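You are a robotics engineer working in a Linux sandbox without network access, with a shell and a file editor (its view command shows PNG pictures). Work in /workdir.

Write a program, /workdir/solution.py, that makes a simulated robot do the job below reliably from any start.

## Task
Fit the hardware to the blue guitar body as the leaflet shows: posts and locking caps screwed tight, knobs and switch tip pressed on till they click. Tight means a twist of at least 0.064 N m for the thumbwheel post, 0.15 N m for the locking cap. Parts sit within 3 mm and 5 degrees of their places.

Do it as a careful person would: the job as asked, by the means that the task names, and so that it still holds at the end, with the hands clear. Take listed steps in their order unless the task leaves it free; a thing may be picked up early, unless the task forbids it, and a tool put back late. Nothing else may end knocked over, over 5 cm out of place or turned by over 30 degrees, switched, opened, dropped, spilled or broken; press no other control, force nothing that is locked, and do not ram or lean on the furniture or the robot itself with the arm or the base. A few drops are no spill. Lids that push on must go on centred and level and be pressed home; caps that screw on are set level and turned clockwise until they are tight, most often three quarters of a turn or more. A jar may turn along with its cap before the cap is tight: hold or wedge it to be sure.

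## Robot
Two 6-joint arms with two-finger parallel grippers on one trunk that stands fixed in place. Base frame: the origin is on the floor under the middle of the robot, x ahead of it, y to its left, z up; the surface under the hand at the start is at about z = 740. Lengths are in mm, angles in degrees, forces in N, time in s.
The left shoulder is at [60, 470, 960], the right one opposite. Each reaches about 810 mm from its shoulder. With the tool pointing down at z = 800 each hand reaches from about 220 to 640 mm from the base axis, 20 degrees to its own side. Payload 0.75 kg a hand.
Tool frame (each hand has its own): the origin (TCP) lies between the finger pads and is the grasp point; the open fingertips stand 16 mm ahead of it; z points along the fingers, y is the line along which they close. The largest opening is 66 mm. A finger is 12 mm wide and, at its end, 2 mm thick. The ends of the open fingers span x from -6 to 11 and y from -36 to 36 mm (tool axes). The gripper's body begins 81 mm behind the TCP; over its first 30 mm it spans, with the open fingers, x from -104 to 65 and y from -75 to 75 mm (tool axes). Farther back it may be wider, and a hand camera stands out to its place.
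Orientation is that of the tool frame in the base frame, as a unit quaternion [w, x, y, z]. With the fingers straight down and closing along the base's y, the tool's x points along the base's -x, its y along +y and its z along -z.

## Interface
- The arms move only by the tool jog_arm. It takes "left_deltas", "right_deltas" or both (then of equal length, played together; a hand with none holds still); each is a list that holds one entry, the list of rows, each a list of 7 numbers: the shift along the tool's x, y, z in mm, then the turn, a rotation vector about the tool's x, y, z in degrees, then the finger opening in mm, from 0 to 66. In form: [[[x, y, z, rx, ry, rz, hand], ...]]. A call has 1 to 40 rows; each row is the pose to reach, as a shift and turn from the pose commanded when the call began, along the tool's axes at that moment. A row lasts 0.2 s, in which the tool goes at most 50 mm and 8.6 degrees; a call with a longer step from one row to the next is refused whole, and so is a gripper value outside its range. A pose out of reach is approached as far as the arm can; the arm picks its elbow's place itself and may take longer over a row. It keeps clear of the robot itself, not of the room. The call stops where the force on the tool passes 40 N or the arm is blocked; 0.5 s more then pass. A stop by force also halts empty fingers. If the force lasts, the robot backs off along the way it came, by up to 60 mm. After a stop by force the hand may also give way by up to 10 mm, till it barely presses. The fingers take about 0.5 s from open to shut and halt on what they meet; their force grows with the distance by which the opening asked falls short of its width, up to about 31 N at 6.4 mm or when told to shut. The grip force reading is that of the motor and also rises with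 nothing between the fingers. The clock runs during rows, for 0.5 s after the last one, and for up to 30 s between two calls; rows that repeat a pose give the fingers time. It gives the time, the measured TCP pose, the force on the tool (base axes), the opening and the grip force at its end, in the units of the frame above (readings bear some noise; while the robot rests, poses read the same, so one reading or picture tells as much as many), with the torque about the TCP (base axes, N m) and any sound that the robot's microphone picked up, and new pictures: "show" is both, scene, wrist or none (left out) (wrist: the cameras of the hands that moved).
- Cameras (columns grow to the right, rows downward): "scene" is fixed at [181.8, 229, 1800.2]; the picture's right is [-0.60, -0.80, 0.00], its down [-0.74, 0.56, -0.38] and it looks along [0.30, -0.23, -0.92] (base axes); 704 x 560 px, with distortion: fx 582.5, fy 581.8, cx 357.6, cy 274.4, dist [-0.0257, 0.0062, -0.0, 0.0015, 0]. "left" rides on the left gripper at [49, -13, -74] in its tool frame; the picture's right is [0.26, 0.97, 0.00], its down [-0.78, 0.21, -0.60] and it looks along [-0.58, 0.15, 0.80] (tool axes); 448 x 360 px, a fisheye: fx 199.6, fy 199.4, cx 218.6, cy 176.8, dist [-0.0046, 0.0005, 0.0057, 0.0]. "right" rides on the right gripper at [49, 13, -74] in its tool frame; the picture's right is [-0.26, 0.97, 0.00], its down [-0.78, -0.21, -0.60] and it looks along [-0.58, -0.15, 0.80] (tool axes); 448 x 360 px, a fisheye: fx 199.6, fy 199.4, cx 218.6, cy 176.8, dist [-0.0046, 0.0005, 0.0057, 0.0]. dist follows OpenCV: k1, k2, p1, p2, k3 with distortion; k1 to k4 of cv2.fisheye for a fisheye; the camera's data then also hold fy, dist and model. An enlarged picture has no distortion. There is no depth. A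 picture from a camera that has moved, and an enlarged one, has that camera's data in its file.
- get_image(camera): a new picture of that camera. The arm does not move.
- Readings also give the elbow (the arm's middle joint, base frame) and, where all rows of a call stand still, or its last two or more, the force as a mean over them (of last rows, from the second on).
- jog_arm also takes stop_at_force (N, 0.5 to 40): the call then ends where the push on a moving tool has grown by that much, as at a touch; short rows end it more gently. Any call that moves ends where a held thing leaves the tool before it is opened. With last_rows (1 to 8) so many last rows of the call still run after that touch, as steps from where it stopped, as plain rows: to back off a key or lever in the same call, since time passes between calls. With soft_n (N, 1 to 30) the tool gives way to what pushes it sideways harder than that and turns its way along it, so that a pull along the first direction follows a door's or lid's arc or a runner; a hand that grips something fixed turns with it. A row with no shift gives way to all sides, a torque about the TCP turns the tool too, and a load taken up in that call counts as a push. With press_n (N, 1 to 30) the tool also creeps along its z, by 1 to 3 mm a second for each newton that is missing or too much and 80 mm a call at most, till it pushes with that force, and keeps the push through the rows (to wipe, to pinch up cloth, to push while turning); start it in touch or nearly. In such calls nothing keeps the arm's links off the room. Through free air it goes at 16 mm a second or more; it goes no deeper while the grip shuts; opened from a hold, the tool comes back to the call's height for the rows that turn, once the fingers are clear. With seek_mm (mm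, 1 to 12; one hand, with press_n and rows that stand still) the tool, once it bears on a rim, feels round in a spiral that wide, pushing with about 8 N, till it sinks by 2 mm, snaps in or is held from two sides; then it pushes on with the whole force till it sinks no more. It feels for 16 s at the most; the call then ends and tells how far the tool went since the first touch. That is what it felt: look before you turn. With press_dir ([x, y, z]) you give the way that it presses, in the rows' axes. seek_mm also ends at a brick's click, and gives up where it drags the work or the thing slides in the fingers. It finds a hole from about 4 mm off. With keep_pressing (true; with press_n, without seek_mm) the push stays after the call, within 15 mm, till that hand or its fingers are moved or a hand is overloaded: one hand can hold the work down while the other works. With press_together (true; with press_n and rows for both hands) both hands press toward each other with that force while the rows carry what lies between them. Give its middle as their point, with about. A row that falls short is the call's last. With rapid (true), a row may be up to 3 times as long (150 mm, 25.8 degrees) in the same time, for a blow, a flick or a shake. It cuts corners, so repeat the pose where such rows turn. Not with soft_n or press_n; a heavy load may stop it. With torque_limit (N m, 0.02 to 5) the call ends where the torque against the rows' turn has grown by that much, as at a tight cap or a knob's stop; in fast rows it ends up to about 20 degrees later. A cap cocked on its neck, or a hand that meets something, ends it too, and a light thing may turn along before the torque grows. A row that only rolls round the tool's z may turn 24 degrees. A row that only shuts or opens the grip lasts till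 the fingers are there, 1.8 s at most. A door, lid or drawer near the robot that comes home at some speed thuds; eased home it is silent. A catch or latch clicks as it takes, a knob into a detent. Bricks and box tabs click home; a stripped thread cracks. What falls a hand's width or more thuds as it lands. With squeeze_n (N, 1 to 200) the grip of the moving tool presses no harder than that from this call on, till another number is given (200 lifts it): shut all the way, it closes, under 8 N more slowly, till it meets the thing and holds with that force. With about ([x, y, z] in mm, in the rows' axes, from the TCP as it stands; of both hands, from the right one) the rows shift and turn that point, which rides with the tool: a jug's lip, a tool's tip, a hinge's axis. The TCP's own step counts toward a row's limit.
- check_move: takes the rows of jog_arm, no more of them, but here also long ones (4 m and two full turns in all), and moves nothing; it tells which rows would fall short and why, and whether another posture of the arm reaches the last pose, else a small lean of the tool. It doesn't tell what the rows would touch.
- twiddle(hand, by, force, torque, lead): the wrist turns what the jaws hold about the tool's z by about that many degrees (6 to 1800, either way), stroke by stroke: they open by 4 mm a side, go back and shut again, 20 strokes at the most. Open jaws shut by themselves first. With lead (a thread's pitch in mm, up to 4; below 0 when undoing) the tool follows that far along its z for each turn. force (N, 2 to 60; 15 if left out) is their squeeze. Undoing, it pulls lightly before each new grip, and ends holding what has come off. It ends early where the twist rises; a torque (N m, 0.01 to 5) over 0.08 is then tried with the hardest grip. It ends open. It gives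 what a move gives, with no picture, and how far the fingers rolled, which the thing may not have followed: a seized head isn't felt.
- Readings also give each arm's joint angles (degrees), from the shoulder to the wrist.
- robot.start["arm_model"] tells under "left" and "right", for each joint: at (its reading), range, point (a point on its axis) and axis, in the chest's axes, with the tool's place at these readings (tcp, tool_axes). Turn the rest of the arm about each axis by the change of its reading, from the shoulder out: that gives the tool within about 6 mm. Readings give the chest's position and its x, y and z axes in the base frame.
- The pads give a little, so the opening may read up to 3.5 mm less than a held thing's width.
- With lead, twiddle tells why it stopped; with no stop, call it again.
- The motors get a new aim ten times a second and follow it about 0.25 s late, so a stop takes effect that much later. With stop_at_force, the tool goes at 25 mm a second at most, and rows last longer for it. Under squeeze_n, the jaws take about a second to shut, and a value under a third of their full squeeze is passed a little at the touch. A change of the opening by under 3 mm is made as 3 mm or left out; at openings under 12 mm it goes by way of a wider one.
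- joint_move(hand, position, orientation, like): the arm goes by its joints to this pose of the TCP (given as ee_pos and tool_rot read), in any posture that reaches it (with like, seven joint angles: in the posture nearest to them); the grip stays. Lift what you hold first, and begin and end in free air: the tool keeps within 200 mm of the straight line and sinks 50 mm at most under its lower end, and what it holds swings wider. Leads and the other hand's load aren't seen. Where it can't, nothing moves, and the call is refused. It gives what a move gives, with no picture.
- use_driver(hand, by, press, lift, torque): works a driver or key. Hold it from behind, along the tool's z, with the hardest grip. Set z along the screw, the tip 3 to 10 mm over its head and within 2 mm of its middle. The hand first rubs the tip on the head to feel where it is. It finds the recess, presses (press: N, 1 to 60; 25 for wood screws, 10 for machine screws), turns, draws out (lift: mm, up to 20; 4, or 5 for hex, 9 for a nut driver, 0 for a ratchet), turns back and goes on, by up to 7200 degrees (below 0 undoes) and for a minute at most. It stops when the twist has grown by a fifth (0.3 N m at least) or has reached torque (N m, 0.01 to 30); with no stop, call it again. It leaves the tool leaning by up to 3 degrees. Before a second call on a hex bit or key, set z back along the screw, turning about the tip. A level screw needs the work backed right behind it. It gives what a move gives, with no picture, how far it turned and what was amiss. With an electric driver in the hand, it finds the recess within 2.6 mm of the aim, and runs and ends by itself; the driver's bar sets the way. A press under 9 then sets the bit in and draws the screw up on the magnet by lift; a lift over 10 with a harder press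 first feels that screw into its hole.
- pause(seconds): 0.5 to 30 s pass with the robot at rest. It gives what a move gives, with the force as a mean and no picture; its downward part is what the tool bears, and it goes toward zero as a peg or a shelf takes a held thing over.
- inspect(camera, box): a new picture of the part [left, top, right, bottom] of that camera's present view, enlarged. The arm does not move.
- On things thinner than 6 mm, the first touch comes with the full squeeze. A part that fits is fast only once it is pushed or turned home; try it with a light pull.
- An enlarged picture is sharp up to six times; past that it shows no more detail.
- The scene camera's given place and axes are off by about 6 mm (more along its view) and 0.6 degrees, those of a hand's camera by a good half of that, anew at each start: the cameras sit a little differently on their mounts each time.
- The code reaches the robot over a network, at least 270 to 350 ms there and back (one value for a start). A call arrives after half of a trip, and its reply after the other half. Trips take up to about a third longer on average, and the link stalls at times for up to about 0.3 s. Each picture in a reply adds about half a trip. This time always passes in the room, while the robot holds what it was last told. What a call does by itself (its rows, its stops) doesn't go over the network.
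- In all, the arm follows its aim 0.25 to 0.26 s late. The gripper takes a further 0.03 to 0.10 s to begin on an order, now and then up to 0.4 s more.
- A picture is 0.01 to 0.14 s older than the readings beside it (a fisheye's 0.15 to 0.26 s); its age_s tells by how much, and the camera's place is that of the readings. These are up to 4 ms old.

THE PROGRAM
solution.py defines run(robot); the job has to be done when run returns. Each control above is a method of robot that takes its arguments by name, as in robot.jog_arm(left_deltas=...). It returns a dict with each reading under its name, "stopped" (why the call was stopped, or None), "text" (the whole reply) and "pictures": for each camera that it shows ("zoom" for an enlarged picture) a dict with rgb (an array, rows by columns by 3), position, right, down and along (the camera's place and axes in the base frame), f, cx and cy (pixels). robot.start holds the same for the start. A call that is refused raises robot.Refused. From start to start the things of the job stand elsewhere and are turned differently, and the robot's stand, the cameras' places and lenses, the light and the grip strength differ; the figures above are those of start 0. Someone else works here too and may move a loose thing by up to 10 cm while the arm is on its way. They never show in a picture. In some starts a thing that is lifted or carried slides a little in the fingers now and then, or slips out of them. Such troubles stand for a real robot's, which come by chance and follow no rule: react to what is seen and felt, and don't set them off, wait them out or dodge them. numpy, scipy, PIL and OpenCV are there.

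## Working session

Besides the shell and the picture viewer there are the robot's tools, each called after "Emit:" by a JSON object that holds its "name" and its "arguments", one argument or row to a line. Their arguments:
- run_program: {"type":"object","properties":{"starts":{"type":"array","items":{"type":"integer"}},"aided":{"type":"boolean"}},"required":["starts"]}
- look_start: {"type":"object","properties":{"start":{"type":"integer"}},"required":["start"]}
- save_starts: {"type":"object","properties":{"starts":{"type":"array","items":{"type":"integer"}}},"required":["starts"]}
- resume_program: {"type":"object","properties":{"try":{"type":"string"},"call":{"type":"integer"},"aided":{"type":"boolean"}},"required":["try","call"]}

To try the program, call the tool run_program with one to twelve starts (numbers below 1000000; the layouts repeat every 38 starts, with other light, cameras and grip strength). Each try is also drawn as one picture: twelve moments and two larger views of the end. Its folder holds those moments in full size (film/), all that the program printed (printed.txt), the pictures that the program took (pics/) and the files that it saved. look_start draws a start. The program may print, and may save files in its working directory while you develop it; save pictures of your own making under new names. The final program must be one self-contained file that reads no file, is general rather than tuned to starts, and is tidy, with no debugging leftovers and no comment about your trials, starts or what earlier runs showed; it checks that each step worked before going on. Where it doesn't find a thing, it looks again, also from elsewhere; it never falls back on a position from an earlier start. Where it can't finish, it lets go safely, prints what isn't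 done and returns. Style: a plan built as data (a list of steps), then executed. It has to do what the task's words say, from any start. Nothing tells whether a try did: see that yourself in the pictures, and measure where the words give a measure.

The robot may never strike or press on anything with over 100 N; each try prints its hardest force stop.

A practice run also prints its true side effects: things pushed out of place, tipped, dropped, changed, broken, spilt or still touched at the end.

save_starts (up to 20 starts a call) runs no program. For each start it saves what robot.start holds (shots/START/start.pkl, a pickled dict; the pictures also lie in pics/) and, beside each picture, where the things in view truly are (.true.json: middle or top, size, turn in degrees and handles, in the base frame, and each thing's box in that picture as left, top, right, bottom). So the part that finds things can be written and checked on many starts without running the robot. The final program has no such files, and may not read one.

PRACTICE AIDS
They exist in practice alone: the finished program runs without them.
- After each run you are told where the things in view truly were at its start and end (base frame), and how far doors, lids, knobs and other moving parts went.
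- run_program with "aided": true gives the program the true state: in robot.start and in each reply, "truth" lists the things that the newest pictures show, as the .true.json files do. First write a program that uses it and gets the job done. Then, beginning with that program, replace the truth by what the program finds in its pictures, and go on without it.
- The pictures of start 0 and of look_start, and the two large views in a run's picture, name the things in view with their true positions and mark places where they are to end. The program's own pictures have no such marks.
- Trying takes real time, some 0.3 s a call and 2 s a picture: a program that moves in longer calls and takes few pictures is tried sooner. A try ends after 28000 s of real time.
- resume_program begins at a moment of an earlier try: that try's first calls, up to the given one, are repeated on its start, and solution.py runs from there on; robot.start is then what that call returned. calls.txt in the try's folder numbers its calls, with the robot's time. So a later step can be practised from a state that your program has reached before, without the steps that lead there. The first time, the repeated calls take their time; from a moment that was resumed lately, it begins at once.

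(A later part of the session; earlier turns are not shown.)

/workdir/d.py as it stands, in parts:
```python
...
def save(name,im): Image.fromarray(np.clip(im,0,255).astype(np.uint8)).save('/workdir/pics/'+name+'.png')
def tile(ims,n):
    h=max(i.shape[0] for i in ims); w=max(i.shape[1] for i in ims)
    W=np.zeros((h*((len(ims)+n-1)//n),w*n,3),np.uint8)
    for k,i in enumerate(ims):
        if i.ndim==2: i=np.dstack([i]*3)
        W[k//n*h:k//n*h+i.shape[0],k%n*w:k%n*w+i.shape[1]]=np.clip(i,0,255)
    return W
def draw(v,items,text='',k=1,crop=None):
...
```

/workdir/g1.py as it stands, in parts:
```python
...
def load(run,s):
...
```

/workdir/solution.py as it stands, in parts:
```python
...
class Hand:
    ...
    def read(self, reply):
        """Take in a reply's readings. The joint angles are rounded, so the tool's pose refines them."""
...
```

```bash
cd /workdir; ls runs/008_start14/pics | head -12; cat > rp.py <<'E'
"""replay: python3 rp.py RUN_start [exp...]; keeps FITS (call, views, shape, start, result)"""
import sys,os,pickle,glob,json
from PIL import Image
import numpy as np
def calls(run):
    f=open(f'/workdir/runs/{run}/calls.pkl','rb'); L=[]
    while True:
        try: L.append(pickle.load(f))
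        except EOFError: return L
def filled(run,c):
    n,name,k,r=c; r=dict(r); r['pictures']={cam:{**p,'rgb':np.array(Image.open(f'/workdir/runs/{run}/pics/{n:03d}_{cam}.png').convert('RGB'))} for cam,p in r['pictures'].items()}; return r
class End(BaseException): pass
class Replay:
    replay=1
    class Refused(Exception): pass
    def __init__(s,run,first=0,last=None):
        s.run=run; s.L={c[0]:c for c in calls(run)}; s.i=first; s.last=last or max(s.L); s.start=filled(run,s.L[first])
    def __getattr__(s,name):
        def call(**k):
            s.i+=1
            if s.i>s.last: raise End()
            c=s.L[s.i]
            if c[1]!=name: print('DIVERGED at',s.i,c[1],name); raise End()
            return filled(s.run,c)
        return call
def program(run,src=None):
    g={'__name__':'prog'}; exec(compile(open(src or f'/workdir/runs/{run}/solution.py').read(),'solution.py','exec'),g); return g
def trace(run,last=None,src=None,quiet=True):
    """replay a run; returns globals and the list of all fits and views"""
    g=program(run,src); R=Replay(run,0,last); FITS=[]; VIEWS={}
    os.makedirs('/tmp/rp',exist_ok=True); os.chdir('/tmp/rp')
    g['say']=(lambda *a:None) if quiet else (lambda *a:print(R.i,*a))
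    g['wrap'](g,'fit',lambda r,b,*a,**k:FITS.append((R.i,sys._getframe(3).f_code.co_name,a,r)))
    g['wrap'](g['Hand'],'view_of',lambda r,b,h,*a:(VIEWS.__setitem__(R.i,r),setattr(r,'side',h.side),setattr(r,'n',R.i)))
    try: g['run'](R)
    except End: pass
    os.chdir('/workdir'); return g,FITS,VIEWS
E
cat > h1.py <<'E'
from d import *
import rp
g,F,V=rp.trace('008_start14',114); ims=[]
for n,who,a,r in F:
    if who in('measure','sight_place','pick','measure_in_touch'): ims.append(draw(a[0][0],[(a[1],r.pose)],f'{n} {who} {r.score:.2f}'))
for n in (85,98,110,114): ims.append(draw(V[n],[],str(n)))
save('a',tile(ims,4))
E
time python3 h1.py
```

```text
000_left.json
000_left.png
000_right.json
000_right.png
000_scene.json
000_scene.png
005_right.json
005_right.png
006_right.json
006_right.png
008_right.json
008_right.pngTraceback (most recent call last):
  File "/workdir/h1.py", line 3, in <module>
    g,F,V=rp.trace('008_start14',114); ims=[]
          ~~~~~~~~^^^^^^^^^^^^^^^^^^^
  File "/workdir/rp.py", line 30, in trace
    g=program(run,src); R=Replay(run,0,last); FITS=[]; VIEWS={}
                          ~~~~~~^^^^^^^^^^^^
  File "/workdir/rp.py", line 17, in __init__
    s.run=run; s.L={c[0]:c for c in calls(run)}; s.i=first; s.last=last or max(s.L); s.start=filled(run,s.L[first])
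                                    ~~~~~^^^^^
  File "/workdir/rp.py", line 6, in calls
    f=open(f'/workdir/runs/{run}/calls.pkl','rb'); L=[]
FileNotFoundError: [Errno 2] No such file or directory: '/workdir/runs/008_start14/calls.pkl'

real	0m1.752s
user	0m1.578s
sys	0m0.199s
```

View /workdir/pics/a.png

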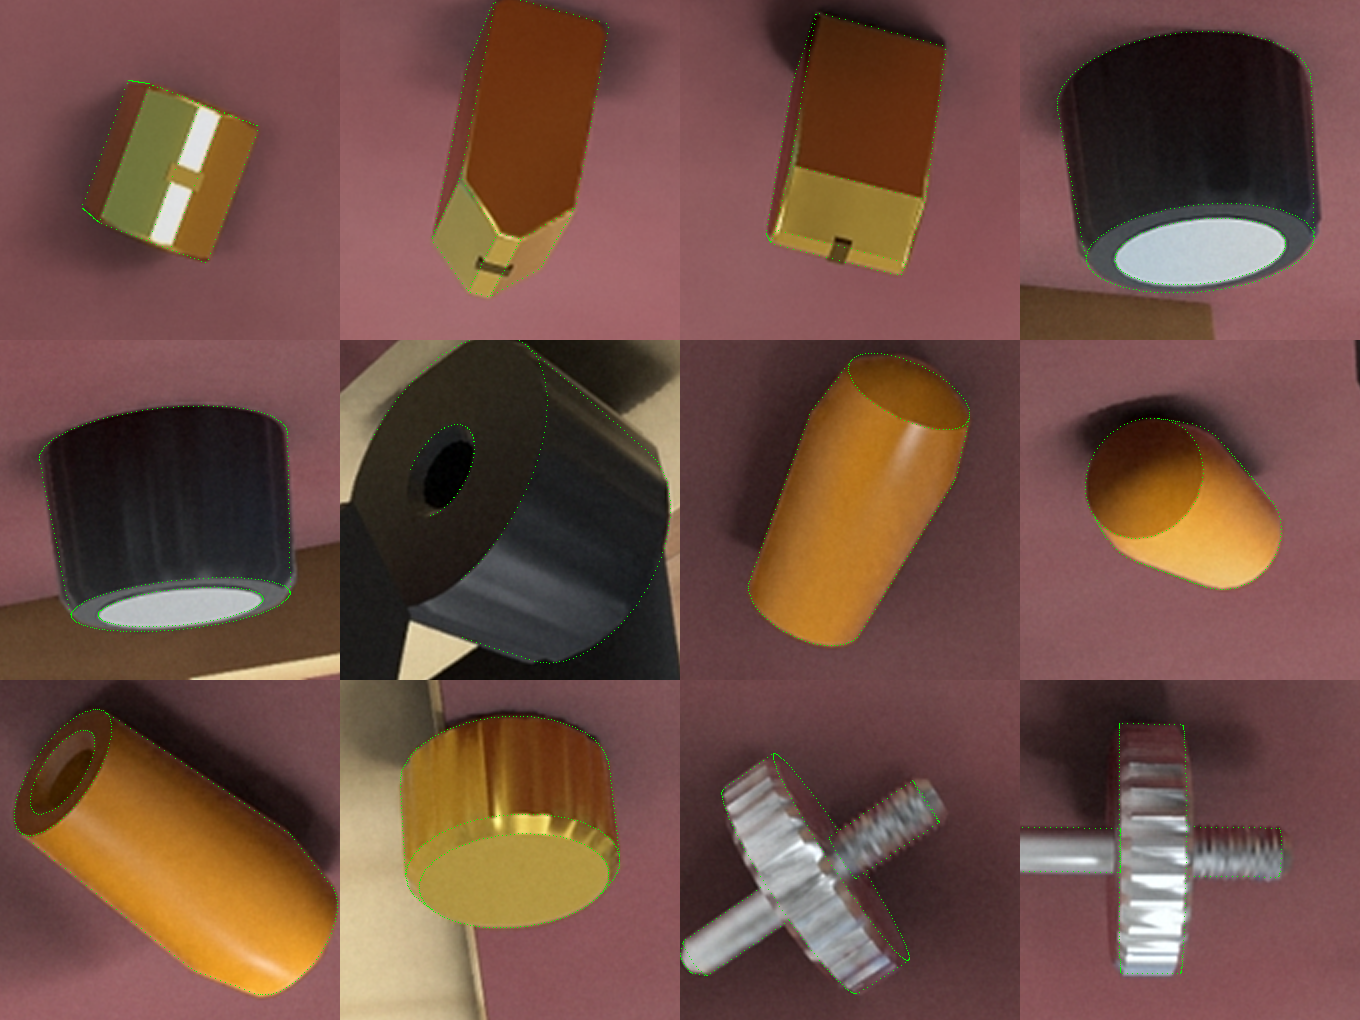

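```bash
cd /workdir; ls; ls runs; ls runs/008_*; wc -l s/*.py exp/*.py
```

```text
all.pkl
build.py
cal.pkl
cal2.pkl
close.pkl
d.py
dev.py
exp
g1.py
g10.py
g11.py
g12.py
g13.py
g14.py
g15.py
g16.py
g17.py
g18.py
g19.py
g2.py
g20.py
g21.py
g3.py
g4.py
g5.py
g6.py
g7.py
g8.py
g9.py
h1.py
mkdata.py
offs.pkl
outline.txt
outline0.npy
outline1.npy
outline2.npy
pics
rp.py
runs
s
shots
solution.py
src
start0
t1.py
t2.py
t3.py
v1.py
v2.py
v3.py
v4.py
v5.py
v6.py
v7.py
views.pkl
002_start0
003_start0
004_start0
004_start1
004_start2
005_start0
005_start1
006_start0
006_start2
007_start0
007_start1
007_start10
007_start11
007_start12
007_start15
007_start18
007_start19
007_start2
007_start4
007_start6
007_start8
008_start0
008_start14
runs/008_start0:
calls.txt
dev.txt
film
film.png
pics
printed.txt
solution.py
state_115_1.pkl
state_60_0.pkl
state_92_2.pkl

runs/008_start14:
calls.txt
dev.txt
film
film.png
pics
printed.txt
solution.py
state_67_16.pkl
state_98_19.pkl
    91 s/a_geometry.py
    85 s/b_shapes.py
   114 s/c_catalogue.py
   130 s/d_view.py
   117 s/e_bench.py
   195 s/e_find.py
   126 s/f_kinematics.py
   224 s/g_hand.py
    57 s/h_bench.py
   179 s/i_plan.py
   157 s/j_look.py
   193 s/k_work.py
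    40 exp/base.py
    37 exp/e1.py
    25 exp/e2.py
    74 exp/e3.py
    27 exp/e4.py
    78 exp/e5.py
    66 exp/rec.py
    20 exp/x1.py
  2035 total
```

```bash
cd /workdir; cat s/a_geometry.py s/b_shapes.py s/c_catalogue.py
```

```text
"""Fits the hardware to the guitar body.

All poses are 4 x 4 matrices in the guitar's frame: the origin is the middle of the
bridge pickup's cavity on the body's top, z points up and the neck lies toward -y.
Lengths are in mm, angles in degrees.
"""
import functools
import itertools
from collections import namedtuple

import cv2
import numpy as np
from scipy.optimize import least_squares
from scipy.spatial import ConvexHull
from scipy.spatial.transform import Rotation


class Trouble(Exception):
    """A step did not work out."""


# ------------------------------------------------------------------ geometry

X, Y, Z = np.eye(3)
norm = np.linalg.norm


def unit(v):
    return np.asarray(v, float) / (norm(v, axis=-1, keepdims=True) + 1e-12)


def turn(vector):
    """The rotation matrix of a rotation vector."""
    return cv2.Rodrigues(np.radians(np.asarray(vector, float)))[0]


def turn_of(matrix):
    """The rotation vector of a rotation or pose matrix."""
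    return Rotation.from_matrix(matrix[:3, :3]).as_rotvec(degrees=True)


def pose(place=(0, 0, 0), rotation=np.eye(3)):
    matrix = np.eye(4)
    matrix[:3, :3], matrix[:3, 3] = rotation, place
    return matrix


def inverse(matrix):
    return pose(-matrix[:3, :3].T @ matrix[:3, 3], matrix[:3, :3].T)


def apply(matrix, points):
    return np.asarray(points, float) @ matrix[:3, :3].T + matrix[:3, 3]


def moved(matrix, change):
    """A pose shifted by change[:3] and turned about its own origin by change[3:]."""
    return pose(matrix[:3, 3] + change[:3], turn(change[3:]) @ matrix[:3, :3])


def change_to(goal, matrix):
    """The change that moves a pose to the goal."""
    return np.r_[goal[:3, 3] - matrix[:3, 3], turn_of(goal[:3, :3] @ matrix[:3, :3].T)]


def raised(matrix, height):
    return pose(Z * height) @ matrix


def spread_about(pivot, place, deviations):
    """The covariance of a pose that may shift along, and turn about, the axes of a pivot."""
    lever = np.kron(np.eye(2), pivot[:3, :3])
    lever[:3, 3:] = np.radians(np.cross(pivot[:3, :3].T, place[:3, 3] - pivot[:3, 3])).T
    return lever @ np.diag(np.square(deviations)) @ lever.T


def ball(point, radius):
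    return point + radius * np.vstack([np.eye(3), -np.eye(3)])


def ramp(values, start, end):
    return np.clip((values - start) / (end - start), 0, 1)


def angle_between(a, b):
    return np.degrees(np.arccos(np.clip(unit(a) @ unit(b), -1, 1)))


def bearing(vector):
    return np.degrees(np.arctan2(vector[1], vector[0]))


# -------------------------------------------------------------------- shapes

def circle(radius, z, at=(0, 0), sides=32):
    angles = np.arange(sides) * 2 * np.pi / sides
    return np.c_[at[0] + radius * np.cos(angles), at[1] + radius * np.sin(angles), np.full(sides, float(z))]


def oblong(half_x, half_y, z, at=(0, 0), radius=0.0):
    """The outline of a level rectangle with rounded corners."""
    arc = np.radians(np.linspace(0, 90, 6 if radius else 1))
    points = [(sx * (half_x - radius) + radius * np.cos(a + k * np.pi / 2),
               sy * (half_y - radius) + radius * np.sin(a + k * np.pi / 2))
              for k, (sx, sy) in enumerate(((1, 1), (-1, 1), (-1, -1), (1, -1))) for a in arc]
    return np.c_[np.add(points, at), np.full(len(points), float(z))]


def lathe(*profile, at=(0, 0), sides=32):
    """A round solid, from pairs of radius and height."""
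    return np.vstack([circle(radius, z, at, sides) for radius, z in profile])


def block(half_x, half_y, bottom, top, at=(0, 0), radius=0.0):
    return np.vstack([oblong(half_x, half_y, z, at, radius) for z in (bottom, top)])


class Shape:
    """Convex solids, and closed outlines that face the way their points wind."""

    def __init__(self, solids, outlines=(), spacing=1.0):
        self.solids, self.outlines, self.planes, edges = [], outlines, [], []
        for points in solids:
            hull = ConvexHull(points)
            self.solids.append(points[hull.vertices])
            self.planes.append(np.unique(hull.equations.round(5) + 0.0, axis=0))
            normals = hull.equations[:, :3]
            for face, (corners, neighbours) in enumerate(zip(hull.simplices, hull.neighbors)):
                edges += [(*points[np.delete(corners, k)], normals[face], normals[other])
                          for k, other in enumerate(neighbours)
                          if other > face and normals[face] @ normals[other] < 0.99999]
        for points in outlines:
            following = np.roll(points, -1, axis=0)
            facing = unit(np.cross(points, following).sum(axis=0))
            edges += [(a, b, facing, facing) for a, b in zip(points, following)]
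        samples = []
        for a, b, left, right in edges:
            count = int(norm(b - a) / spacing + 0.999)
            samples += [(a + (b - a) * (k + 0.5) / count, (b - a) / count, left, right) for k in range(count)]
        self.points, self.steps, self.left, self.right = np.array(samples).transpose(1, 0, 2)
        self.sharp = (self.left * self.right).sum(axis=1) < np.cos(np.radians(35))
        self.sharp |= (self.left == self.right).all(axis=1)
        self.radius = norm(self.points, axis=1).max()

    def hides(self, points, eye, margin=-0.15):
        """Which of the points the solids, grown by the margin, hide from the eye."""
        hidden = np.zeros(len(points), bool)
        for planes in self.planes:
            outside = points @ planes[:, :3].T + planes[:, 3] - margin
            rate = (eye - points) @ planes[:, :3].T
            crossing = -outside / np.where(abs(rate) < 1e-9, 1e-9, rate)
            enter = np.where(rate < 0, crossing, 0).max(axis=1)
            leave = np.where(rate >= 0, crossing, 1).min(axis=1)
            hidden |= np.maximum(enter, 0) < np.minimum(leave, 1)
        return hidden

    def distance(self, points):
        """How far the points lie outside the solids; it errs on the near side."""
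        return np.min([(points @ planes[:, :3].T + planes[:, 3]).max(axis=1) for planes in self.planes], axis=0)

    def visible_edges(self, eye):
        """The edge samples seen from the eye, and whether each lies on a silhouette."""
        sight = eye - self.points
        left, right = (sight * self.left).sum(axis=1) > 0, (sight * self.right).sum(axis=1) > 0
        seen = np.flatnonzero((left != right) | (self.sharp & left & right))
        if len(self.planes) > 1 or self.sharp.all():
            seen = seen[~self.hides(self.points[seen], eye)]
        return seen, (left != right)[seen]



def joined(*groups, spacing=1.0):
    """One shape made of copies of others. Each group is a shape, a height and its places."""
    copies = [(shape, (*at, z)) for shape, z, places in groups for at in places]
    return Shape([solid + shift for shape, shift in copies for solid in shape.solids],
                 [outline + shift for shape, shift in copies for outline in shape.outlines], spacing)


# ----------------------------------------------------------------- catalogue

OUTLINE = np.array([
    (98.7, 177.8), (89.1, 183.2), (74.9, 189.2), (63.2, 192.7), (50.5, 195.3), (39.2, 196.8), (22.7, 197.6),
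    (6.3, 197.1), (-4.2, 196.2), (-26.3, 192.0), (-66.3, 180.8), (-97.8, 173.1), (-105.5, 170.5), (-113.7, 166.3),
    (-121.0, 160.9), (-127.0, 154.7), (-133.2, 145.9), (-138.6, 133.8), (-142.1, 121.3), (-144.7, 109.4),
    (-146.6, 90.9), (-146.0, 73.8), (-144.9, 65.8), (-142.0, 51.5), (-136.0, 33.6), (-126.9, 16.0), (-112.5, -3.2),
    (-105.5, -14.8), (-99.8, -27.6), (-96.3, -40.2), (-95.3, -47.5), (-94.9, -56.9), (-96.1, -69.3), (-99.5, -81.8),
    (-108.5, -105.4), (-110.2, -113.8), (-111.6, -124.9), (-111.4, -137.4), (-109.4, -148.8), (-105.6, -157.3),
    (-100.6, -161.8), (-96.7, -163.1), (-91.1, -163.2), (-86.4, -162.0), (-81.3, -159.7), (-76.7, -156.2),
    (-72.5, -152.2), (-63.5, -138.5), (-59.0, -133.2), (-53.9, -130.4), (-48.6, -130.8), (-45.7, -132.5),
    (-41.6, -136.2), (-39.2, -139.7), (-36.8, -144.4), (-34.2, -155.7), (-33.8, -170.5), (-33.1, -177.7),
    (-31.1, -183.6), (-27.8, -189.7), (-26.7, -183.3), (-27.1, -129.0), (-26.2, -125.4), (-24.2, -124.4),
    (-21.5, -124.2), (24.0, -124.2), (26.5, -125.5), (27.6, -128.0), (27.5, -180.8), (27.2, -185.8), (30.4, -186.8),
    (32.0, -184.6), (34.4, -179.9), (36.5, -164.8), (37.6, -161.1), (40.5, -158.4), (43.9, -158.1), (47.1, -159.3),
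    (50.4, -160.9), (55.5, -166.9), (57.4, -170.8), (59.9, -177.1), (64.2, -195.8), (67.6, -201.7), (72.0, -206.2),
    (75.6, -207.9), (79.2, -208.9), (84.0, -209.0), (89.4, -208.0), (93.8, -206.0), (96.9, -203.8), (99.9, -200.7),
    (103.4, -196.5), (108.3, -184.2), (111.7, -169.1), (113.5, -151.7), (113.6, -133.3), (112.2, -116.4),
    (109.1, -98.9), (105.7, -86.9), (99.5, -69.7), (97.0, -60.1), (95.6, -48.7), (95.9, -37.9), (99.3, -24.5),
    (104.4, -12.7), (113.5, 2.2), (127.2, 20.8), (133.2, 32.2), (136.9, 41.0), (141.0, 53.4), (143.8, 65.3),
    (145.5, 77.7), (146.0, 92.3), (144.6, 106.5), (142.1, 118.7), (138.4, 130.7), (133.4, 142.4), (127.1, 152.7),
    (117.8, 163.4), (107.6, 172.0),])
MAT, TABLE = -44.0, -53.0
CAVITIES = [(0, 0), (0, -88)]
BUSHINGS = [(43, 44), (-43, 44)]
STUDS = [(43, 92), (-43, 92)]
POTS = [(-92, 18), (-108, 72), (-92, 128)]
SWITCH = (78, -144)
POCKETS = (np.arange(6) - 2.5) * 10.5

BODY = Shape([], [np.c_[OUTLINE, np.zeros(len(OUTLINE))]] + [oblong(35.5, 19.5, 0, at) for at in CAVITIES], 4)
NECK_POCKET = block(28, 33, MAT, -16, (0, -157))
MAT_BOARD = block(169, 429, TABLE, MAT, (0, -4))
RACKS = [block(9, 84, MAT, -39.6, (-125, 321)), block(6, 40, MAT, -30, (-14.8, -283.6)),
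         lathe((1.5, MAT), (1.5, -35.5), at=(-134.5, -257), sides=8)]
BUSHING = Shape([], [circle(6.5, 0.15), circle(2.7, 0.15)], 0.7)
STUD = Shape([lathe((7, 0), (7, 2)), lathe((2.8, 2), (2.8, 21.8), (2.2, 22.6))])
POT = Shape([lathe((2.9, 2.8), (2.9, 14.6), (2.2, 15.4))], spacing=0.7)
LEVER = Shape([lathe((16, 0), (16, 0.8)), lathe((1.7, 4), (1.7, 15))])
CAVITY = Shape([], [oblong(35.5, 19.5, 0)], 2)
LANDMARKS = joined((BODY, 0, [(0, 0)]), (BUSHING, 0, BUSHINGS), (STUD, 0, STUDS), (POT, 0, POTS), (LEVER, 0, [SWITCH]),
                   spacing=3)


GOLD, LIGHT, DARK = range(3)


class Kind:
    """A sort of part. Its origin is the middle of its underside, and x runs along it.

    paint: the colours that show on it, each with its patch; a mirroring face has none.
    rests: the turns from upright in which it may be set down; odd_rests: others in which it may be found.
    grips: for each way to pinch it, the closing axis, the width, the faces' half length and heights,
        and how far off its middle they lie.
    """

    def __init__(self, name, solids, paint, rests, grips, outlines=(), pieces=None, odd_rests=()):
        self.name, self.grips, self.pieces = name, grips, pieces or solids
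        self.paint = paint if isinstance(paint, list) else [(paint, piece) for piece in self.pieces]
        self.corners = np.vstack(self.pieces)
        self.middle = Z * self.corners[:, 2].max() / 2
        self.radius = norm(self.corners - self.middle, axis=1).max()
        self.round = grips[0][2] == 0
        self.shape = Shape(solids, outlines, max(self.radius / 20, 0.5))
        self.screen = Shape(self.pieces, spacing=100)
        self.steady_rests = [turn(rest) for rest in rests]
        self.rests = self.steady_rests + [turn(rest) for rest in odd_rests]

    def resting(self, rest, heading, at, level):
        """Its pose when it lies on a level with its middle over a point."""
        rotation = turn(Z * heading) @ rest
        return pose(np.r_[at[:2] - (rotation @ self.middle)[:2], level - (self.corners @ rotation[2]).min()], rotation)

    def headings(self, rest, step):
        """The headings, a step apart, at which it looks different."""
        standing = abs(rest[2, 2]) > 0.99
        return [0] if standing and self.round else np.arange(0, 180 if standing else 360, step)


def pickup(name, colour):
    body = block(34.2, 18.9, 0.9, 23.3, radius=7)
    bobbins = [block(35, 9.45, 23.3, 26.1, (0, y), 9.44) for y in (9.45, -9.45)]
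    poles = [circle(2.35, 26.9, ((k - 2.5) * 10.1, y), 12) for k in range(6) for y in (9.45, -9.45)]
    return Kind(name, [block(35, 19, 0, 0.9), body] + bobbins, [(DARK, body)] + [(colour, b) for b in bobbins],
                [0 * Y], [(Y, 38, 25, 14, 26, 0)], poles)


RING_BARS = [(4.7, 23.5, (x, 0)) for x in (40.3, -40.3)] + [(45, 2, (0, y)) for y in (21.5, -21.5)]
KNOB_BODY = lathe((12.4, 0), (11.9, 15.5), (10.5, 17))

BLACK_PICKUP, CREAM_PICKUP = pickup('black pickup', DARK), pickup('cream pickup', LIGHT)
RING = Kind('pickup ring', [block(45, 23.5, 0, 7, radius=3)], [(LIGHT, oblong(a, b, 7, at)) for a, b, at in RING_BARS],
            [0 * Y], [(Y, 47, 40, 0, 7, 0), (X, 9.4, 15, 0, 7, 40.3)], [oblong(35.6, 19.55, 7)], [block(a, b, 0, 7, at) for a, b, at in RING_BARS])
POST = Kind('thumbwheel post',
            [lathe((1.7, 0), (2.3, 0.8), (2.3, 9.8)), lathe((11, 9.8), (11, 15.4)), lathe((2, 15.4), (2, 26.2), (1.1, 27.2))],
            LIGHT, [90 * Y, 47 * Y], [(Y, 22, 0, 9.8, 15.4, 0)], odd_rests=[131 * Y])
BRIDGE = Kind('bridge', [block(51, 7.9, 0, 5.7, radius=6.9), block(34.5, 8, 5.7, 11.8, radius=1)],
              [(LIGHT, oblong(7, 7.9, 5.7, (x, 0), 4)) for x in (44, -44)] + [(LIGHT, oblong(34.5, 8, 11.8))],
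              [0 * Y], [(Y, 16, 33, 0, 12, 0)],
              [oblong(4.25, 3.4, 11.8, (x, 0)) for x in POCKETS] + [circle(2.5, 5.7, (x, 0), 16) for x in (43, -43)])
SADDLE = Kind('saddle', [np.vstack([block(3.95, 3.2, 0, 11.3), oblong(3.85, 0.65, 13.9)])], GOLD,
              [0 * Y, 90 * X, 90 * Y], [(Y, 6.4, 4, 3, 11.3, 0), (X, 8, 3, 3, 12, 0)])
TAILPIECE = Kind('tailpiece', [block(53, 8.8, 0, 12.8, radius=7.9)], [(LIGHT, oblong(53, 8.8, 12.8, radius=7.9))],
                 [0 * Y], [(Y, 17.6, 42, 0, 12, 0)], [circle(3.9, 12.8, (x, 0), 16) for x in (43, -43)])
CAP = Kind('locking cap', [lathe((10.1, 0), (10.1, 10.6), (9, 11.9))], GOLD,
           [0 * Y, 90 * Y], [(Y, 20, 0, 0, 10.5, 0)], [circle(3.3, 0, sides=16)[::-1]], odd_rests=[180 * Y])
KNOB = Kind('knob', [KNOB_BODY], [(DARK, KNOB_BODY), (LIGHT, circle(8.1, 17.05))],
            [0 * Y, 88 * Y], [(Y, 24.4, 0, 0, 15, 0)], [circle(8.1, 17.05), circle(4.2, 0, sides=16)[::-1]],
            odd_rests=[180 * Y])
TIP = Kind('switch tip', [lathe((4.1, 0), (5.05, 13.3), (4.1, 17.9))], GOLD,
           [86 * Y, 0 * Y], [(Y, 10, 0, 5, 15, 0)], [circle(2.75, 0, sides=16)[::-1]], odd_rests=[180 * Y])
KINDS = [BLACK_PICKUP, CREAM_PICKUP, RING, POST, BRIDGE, SADDLE, TAILPIECE, CAP, KNOB, TIP]
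```

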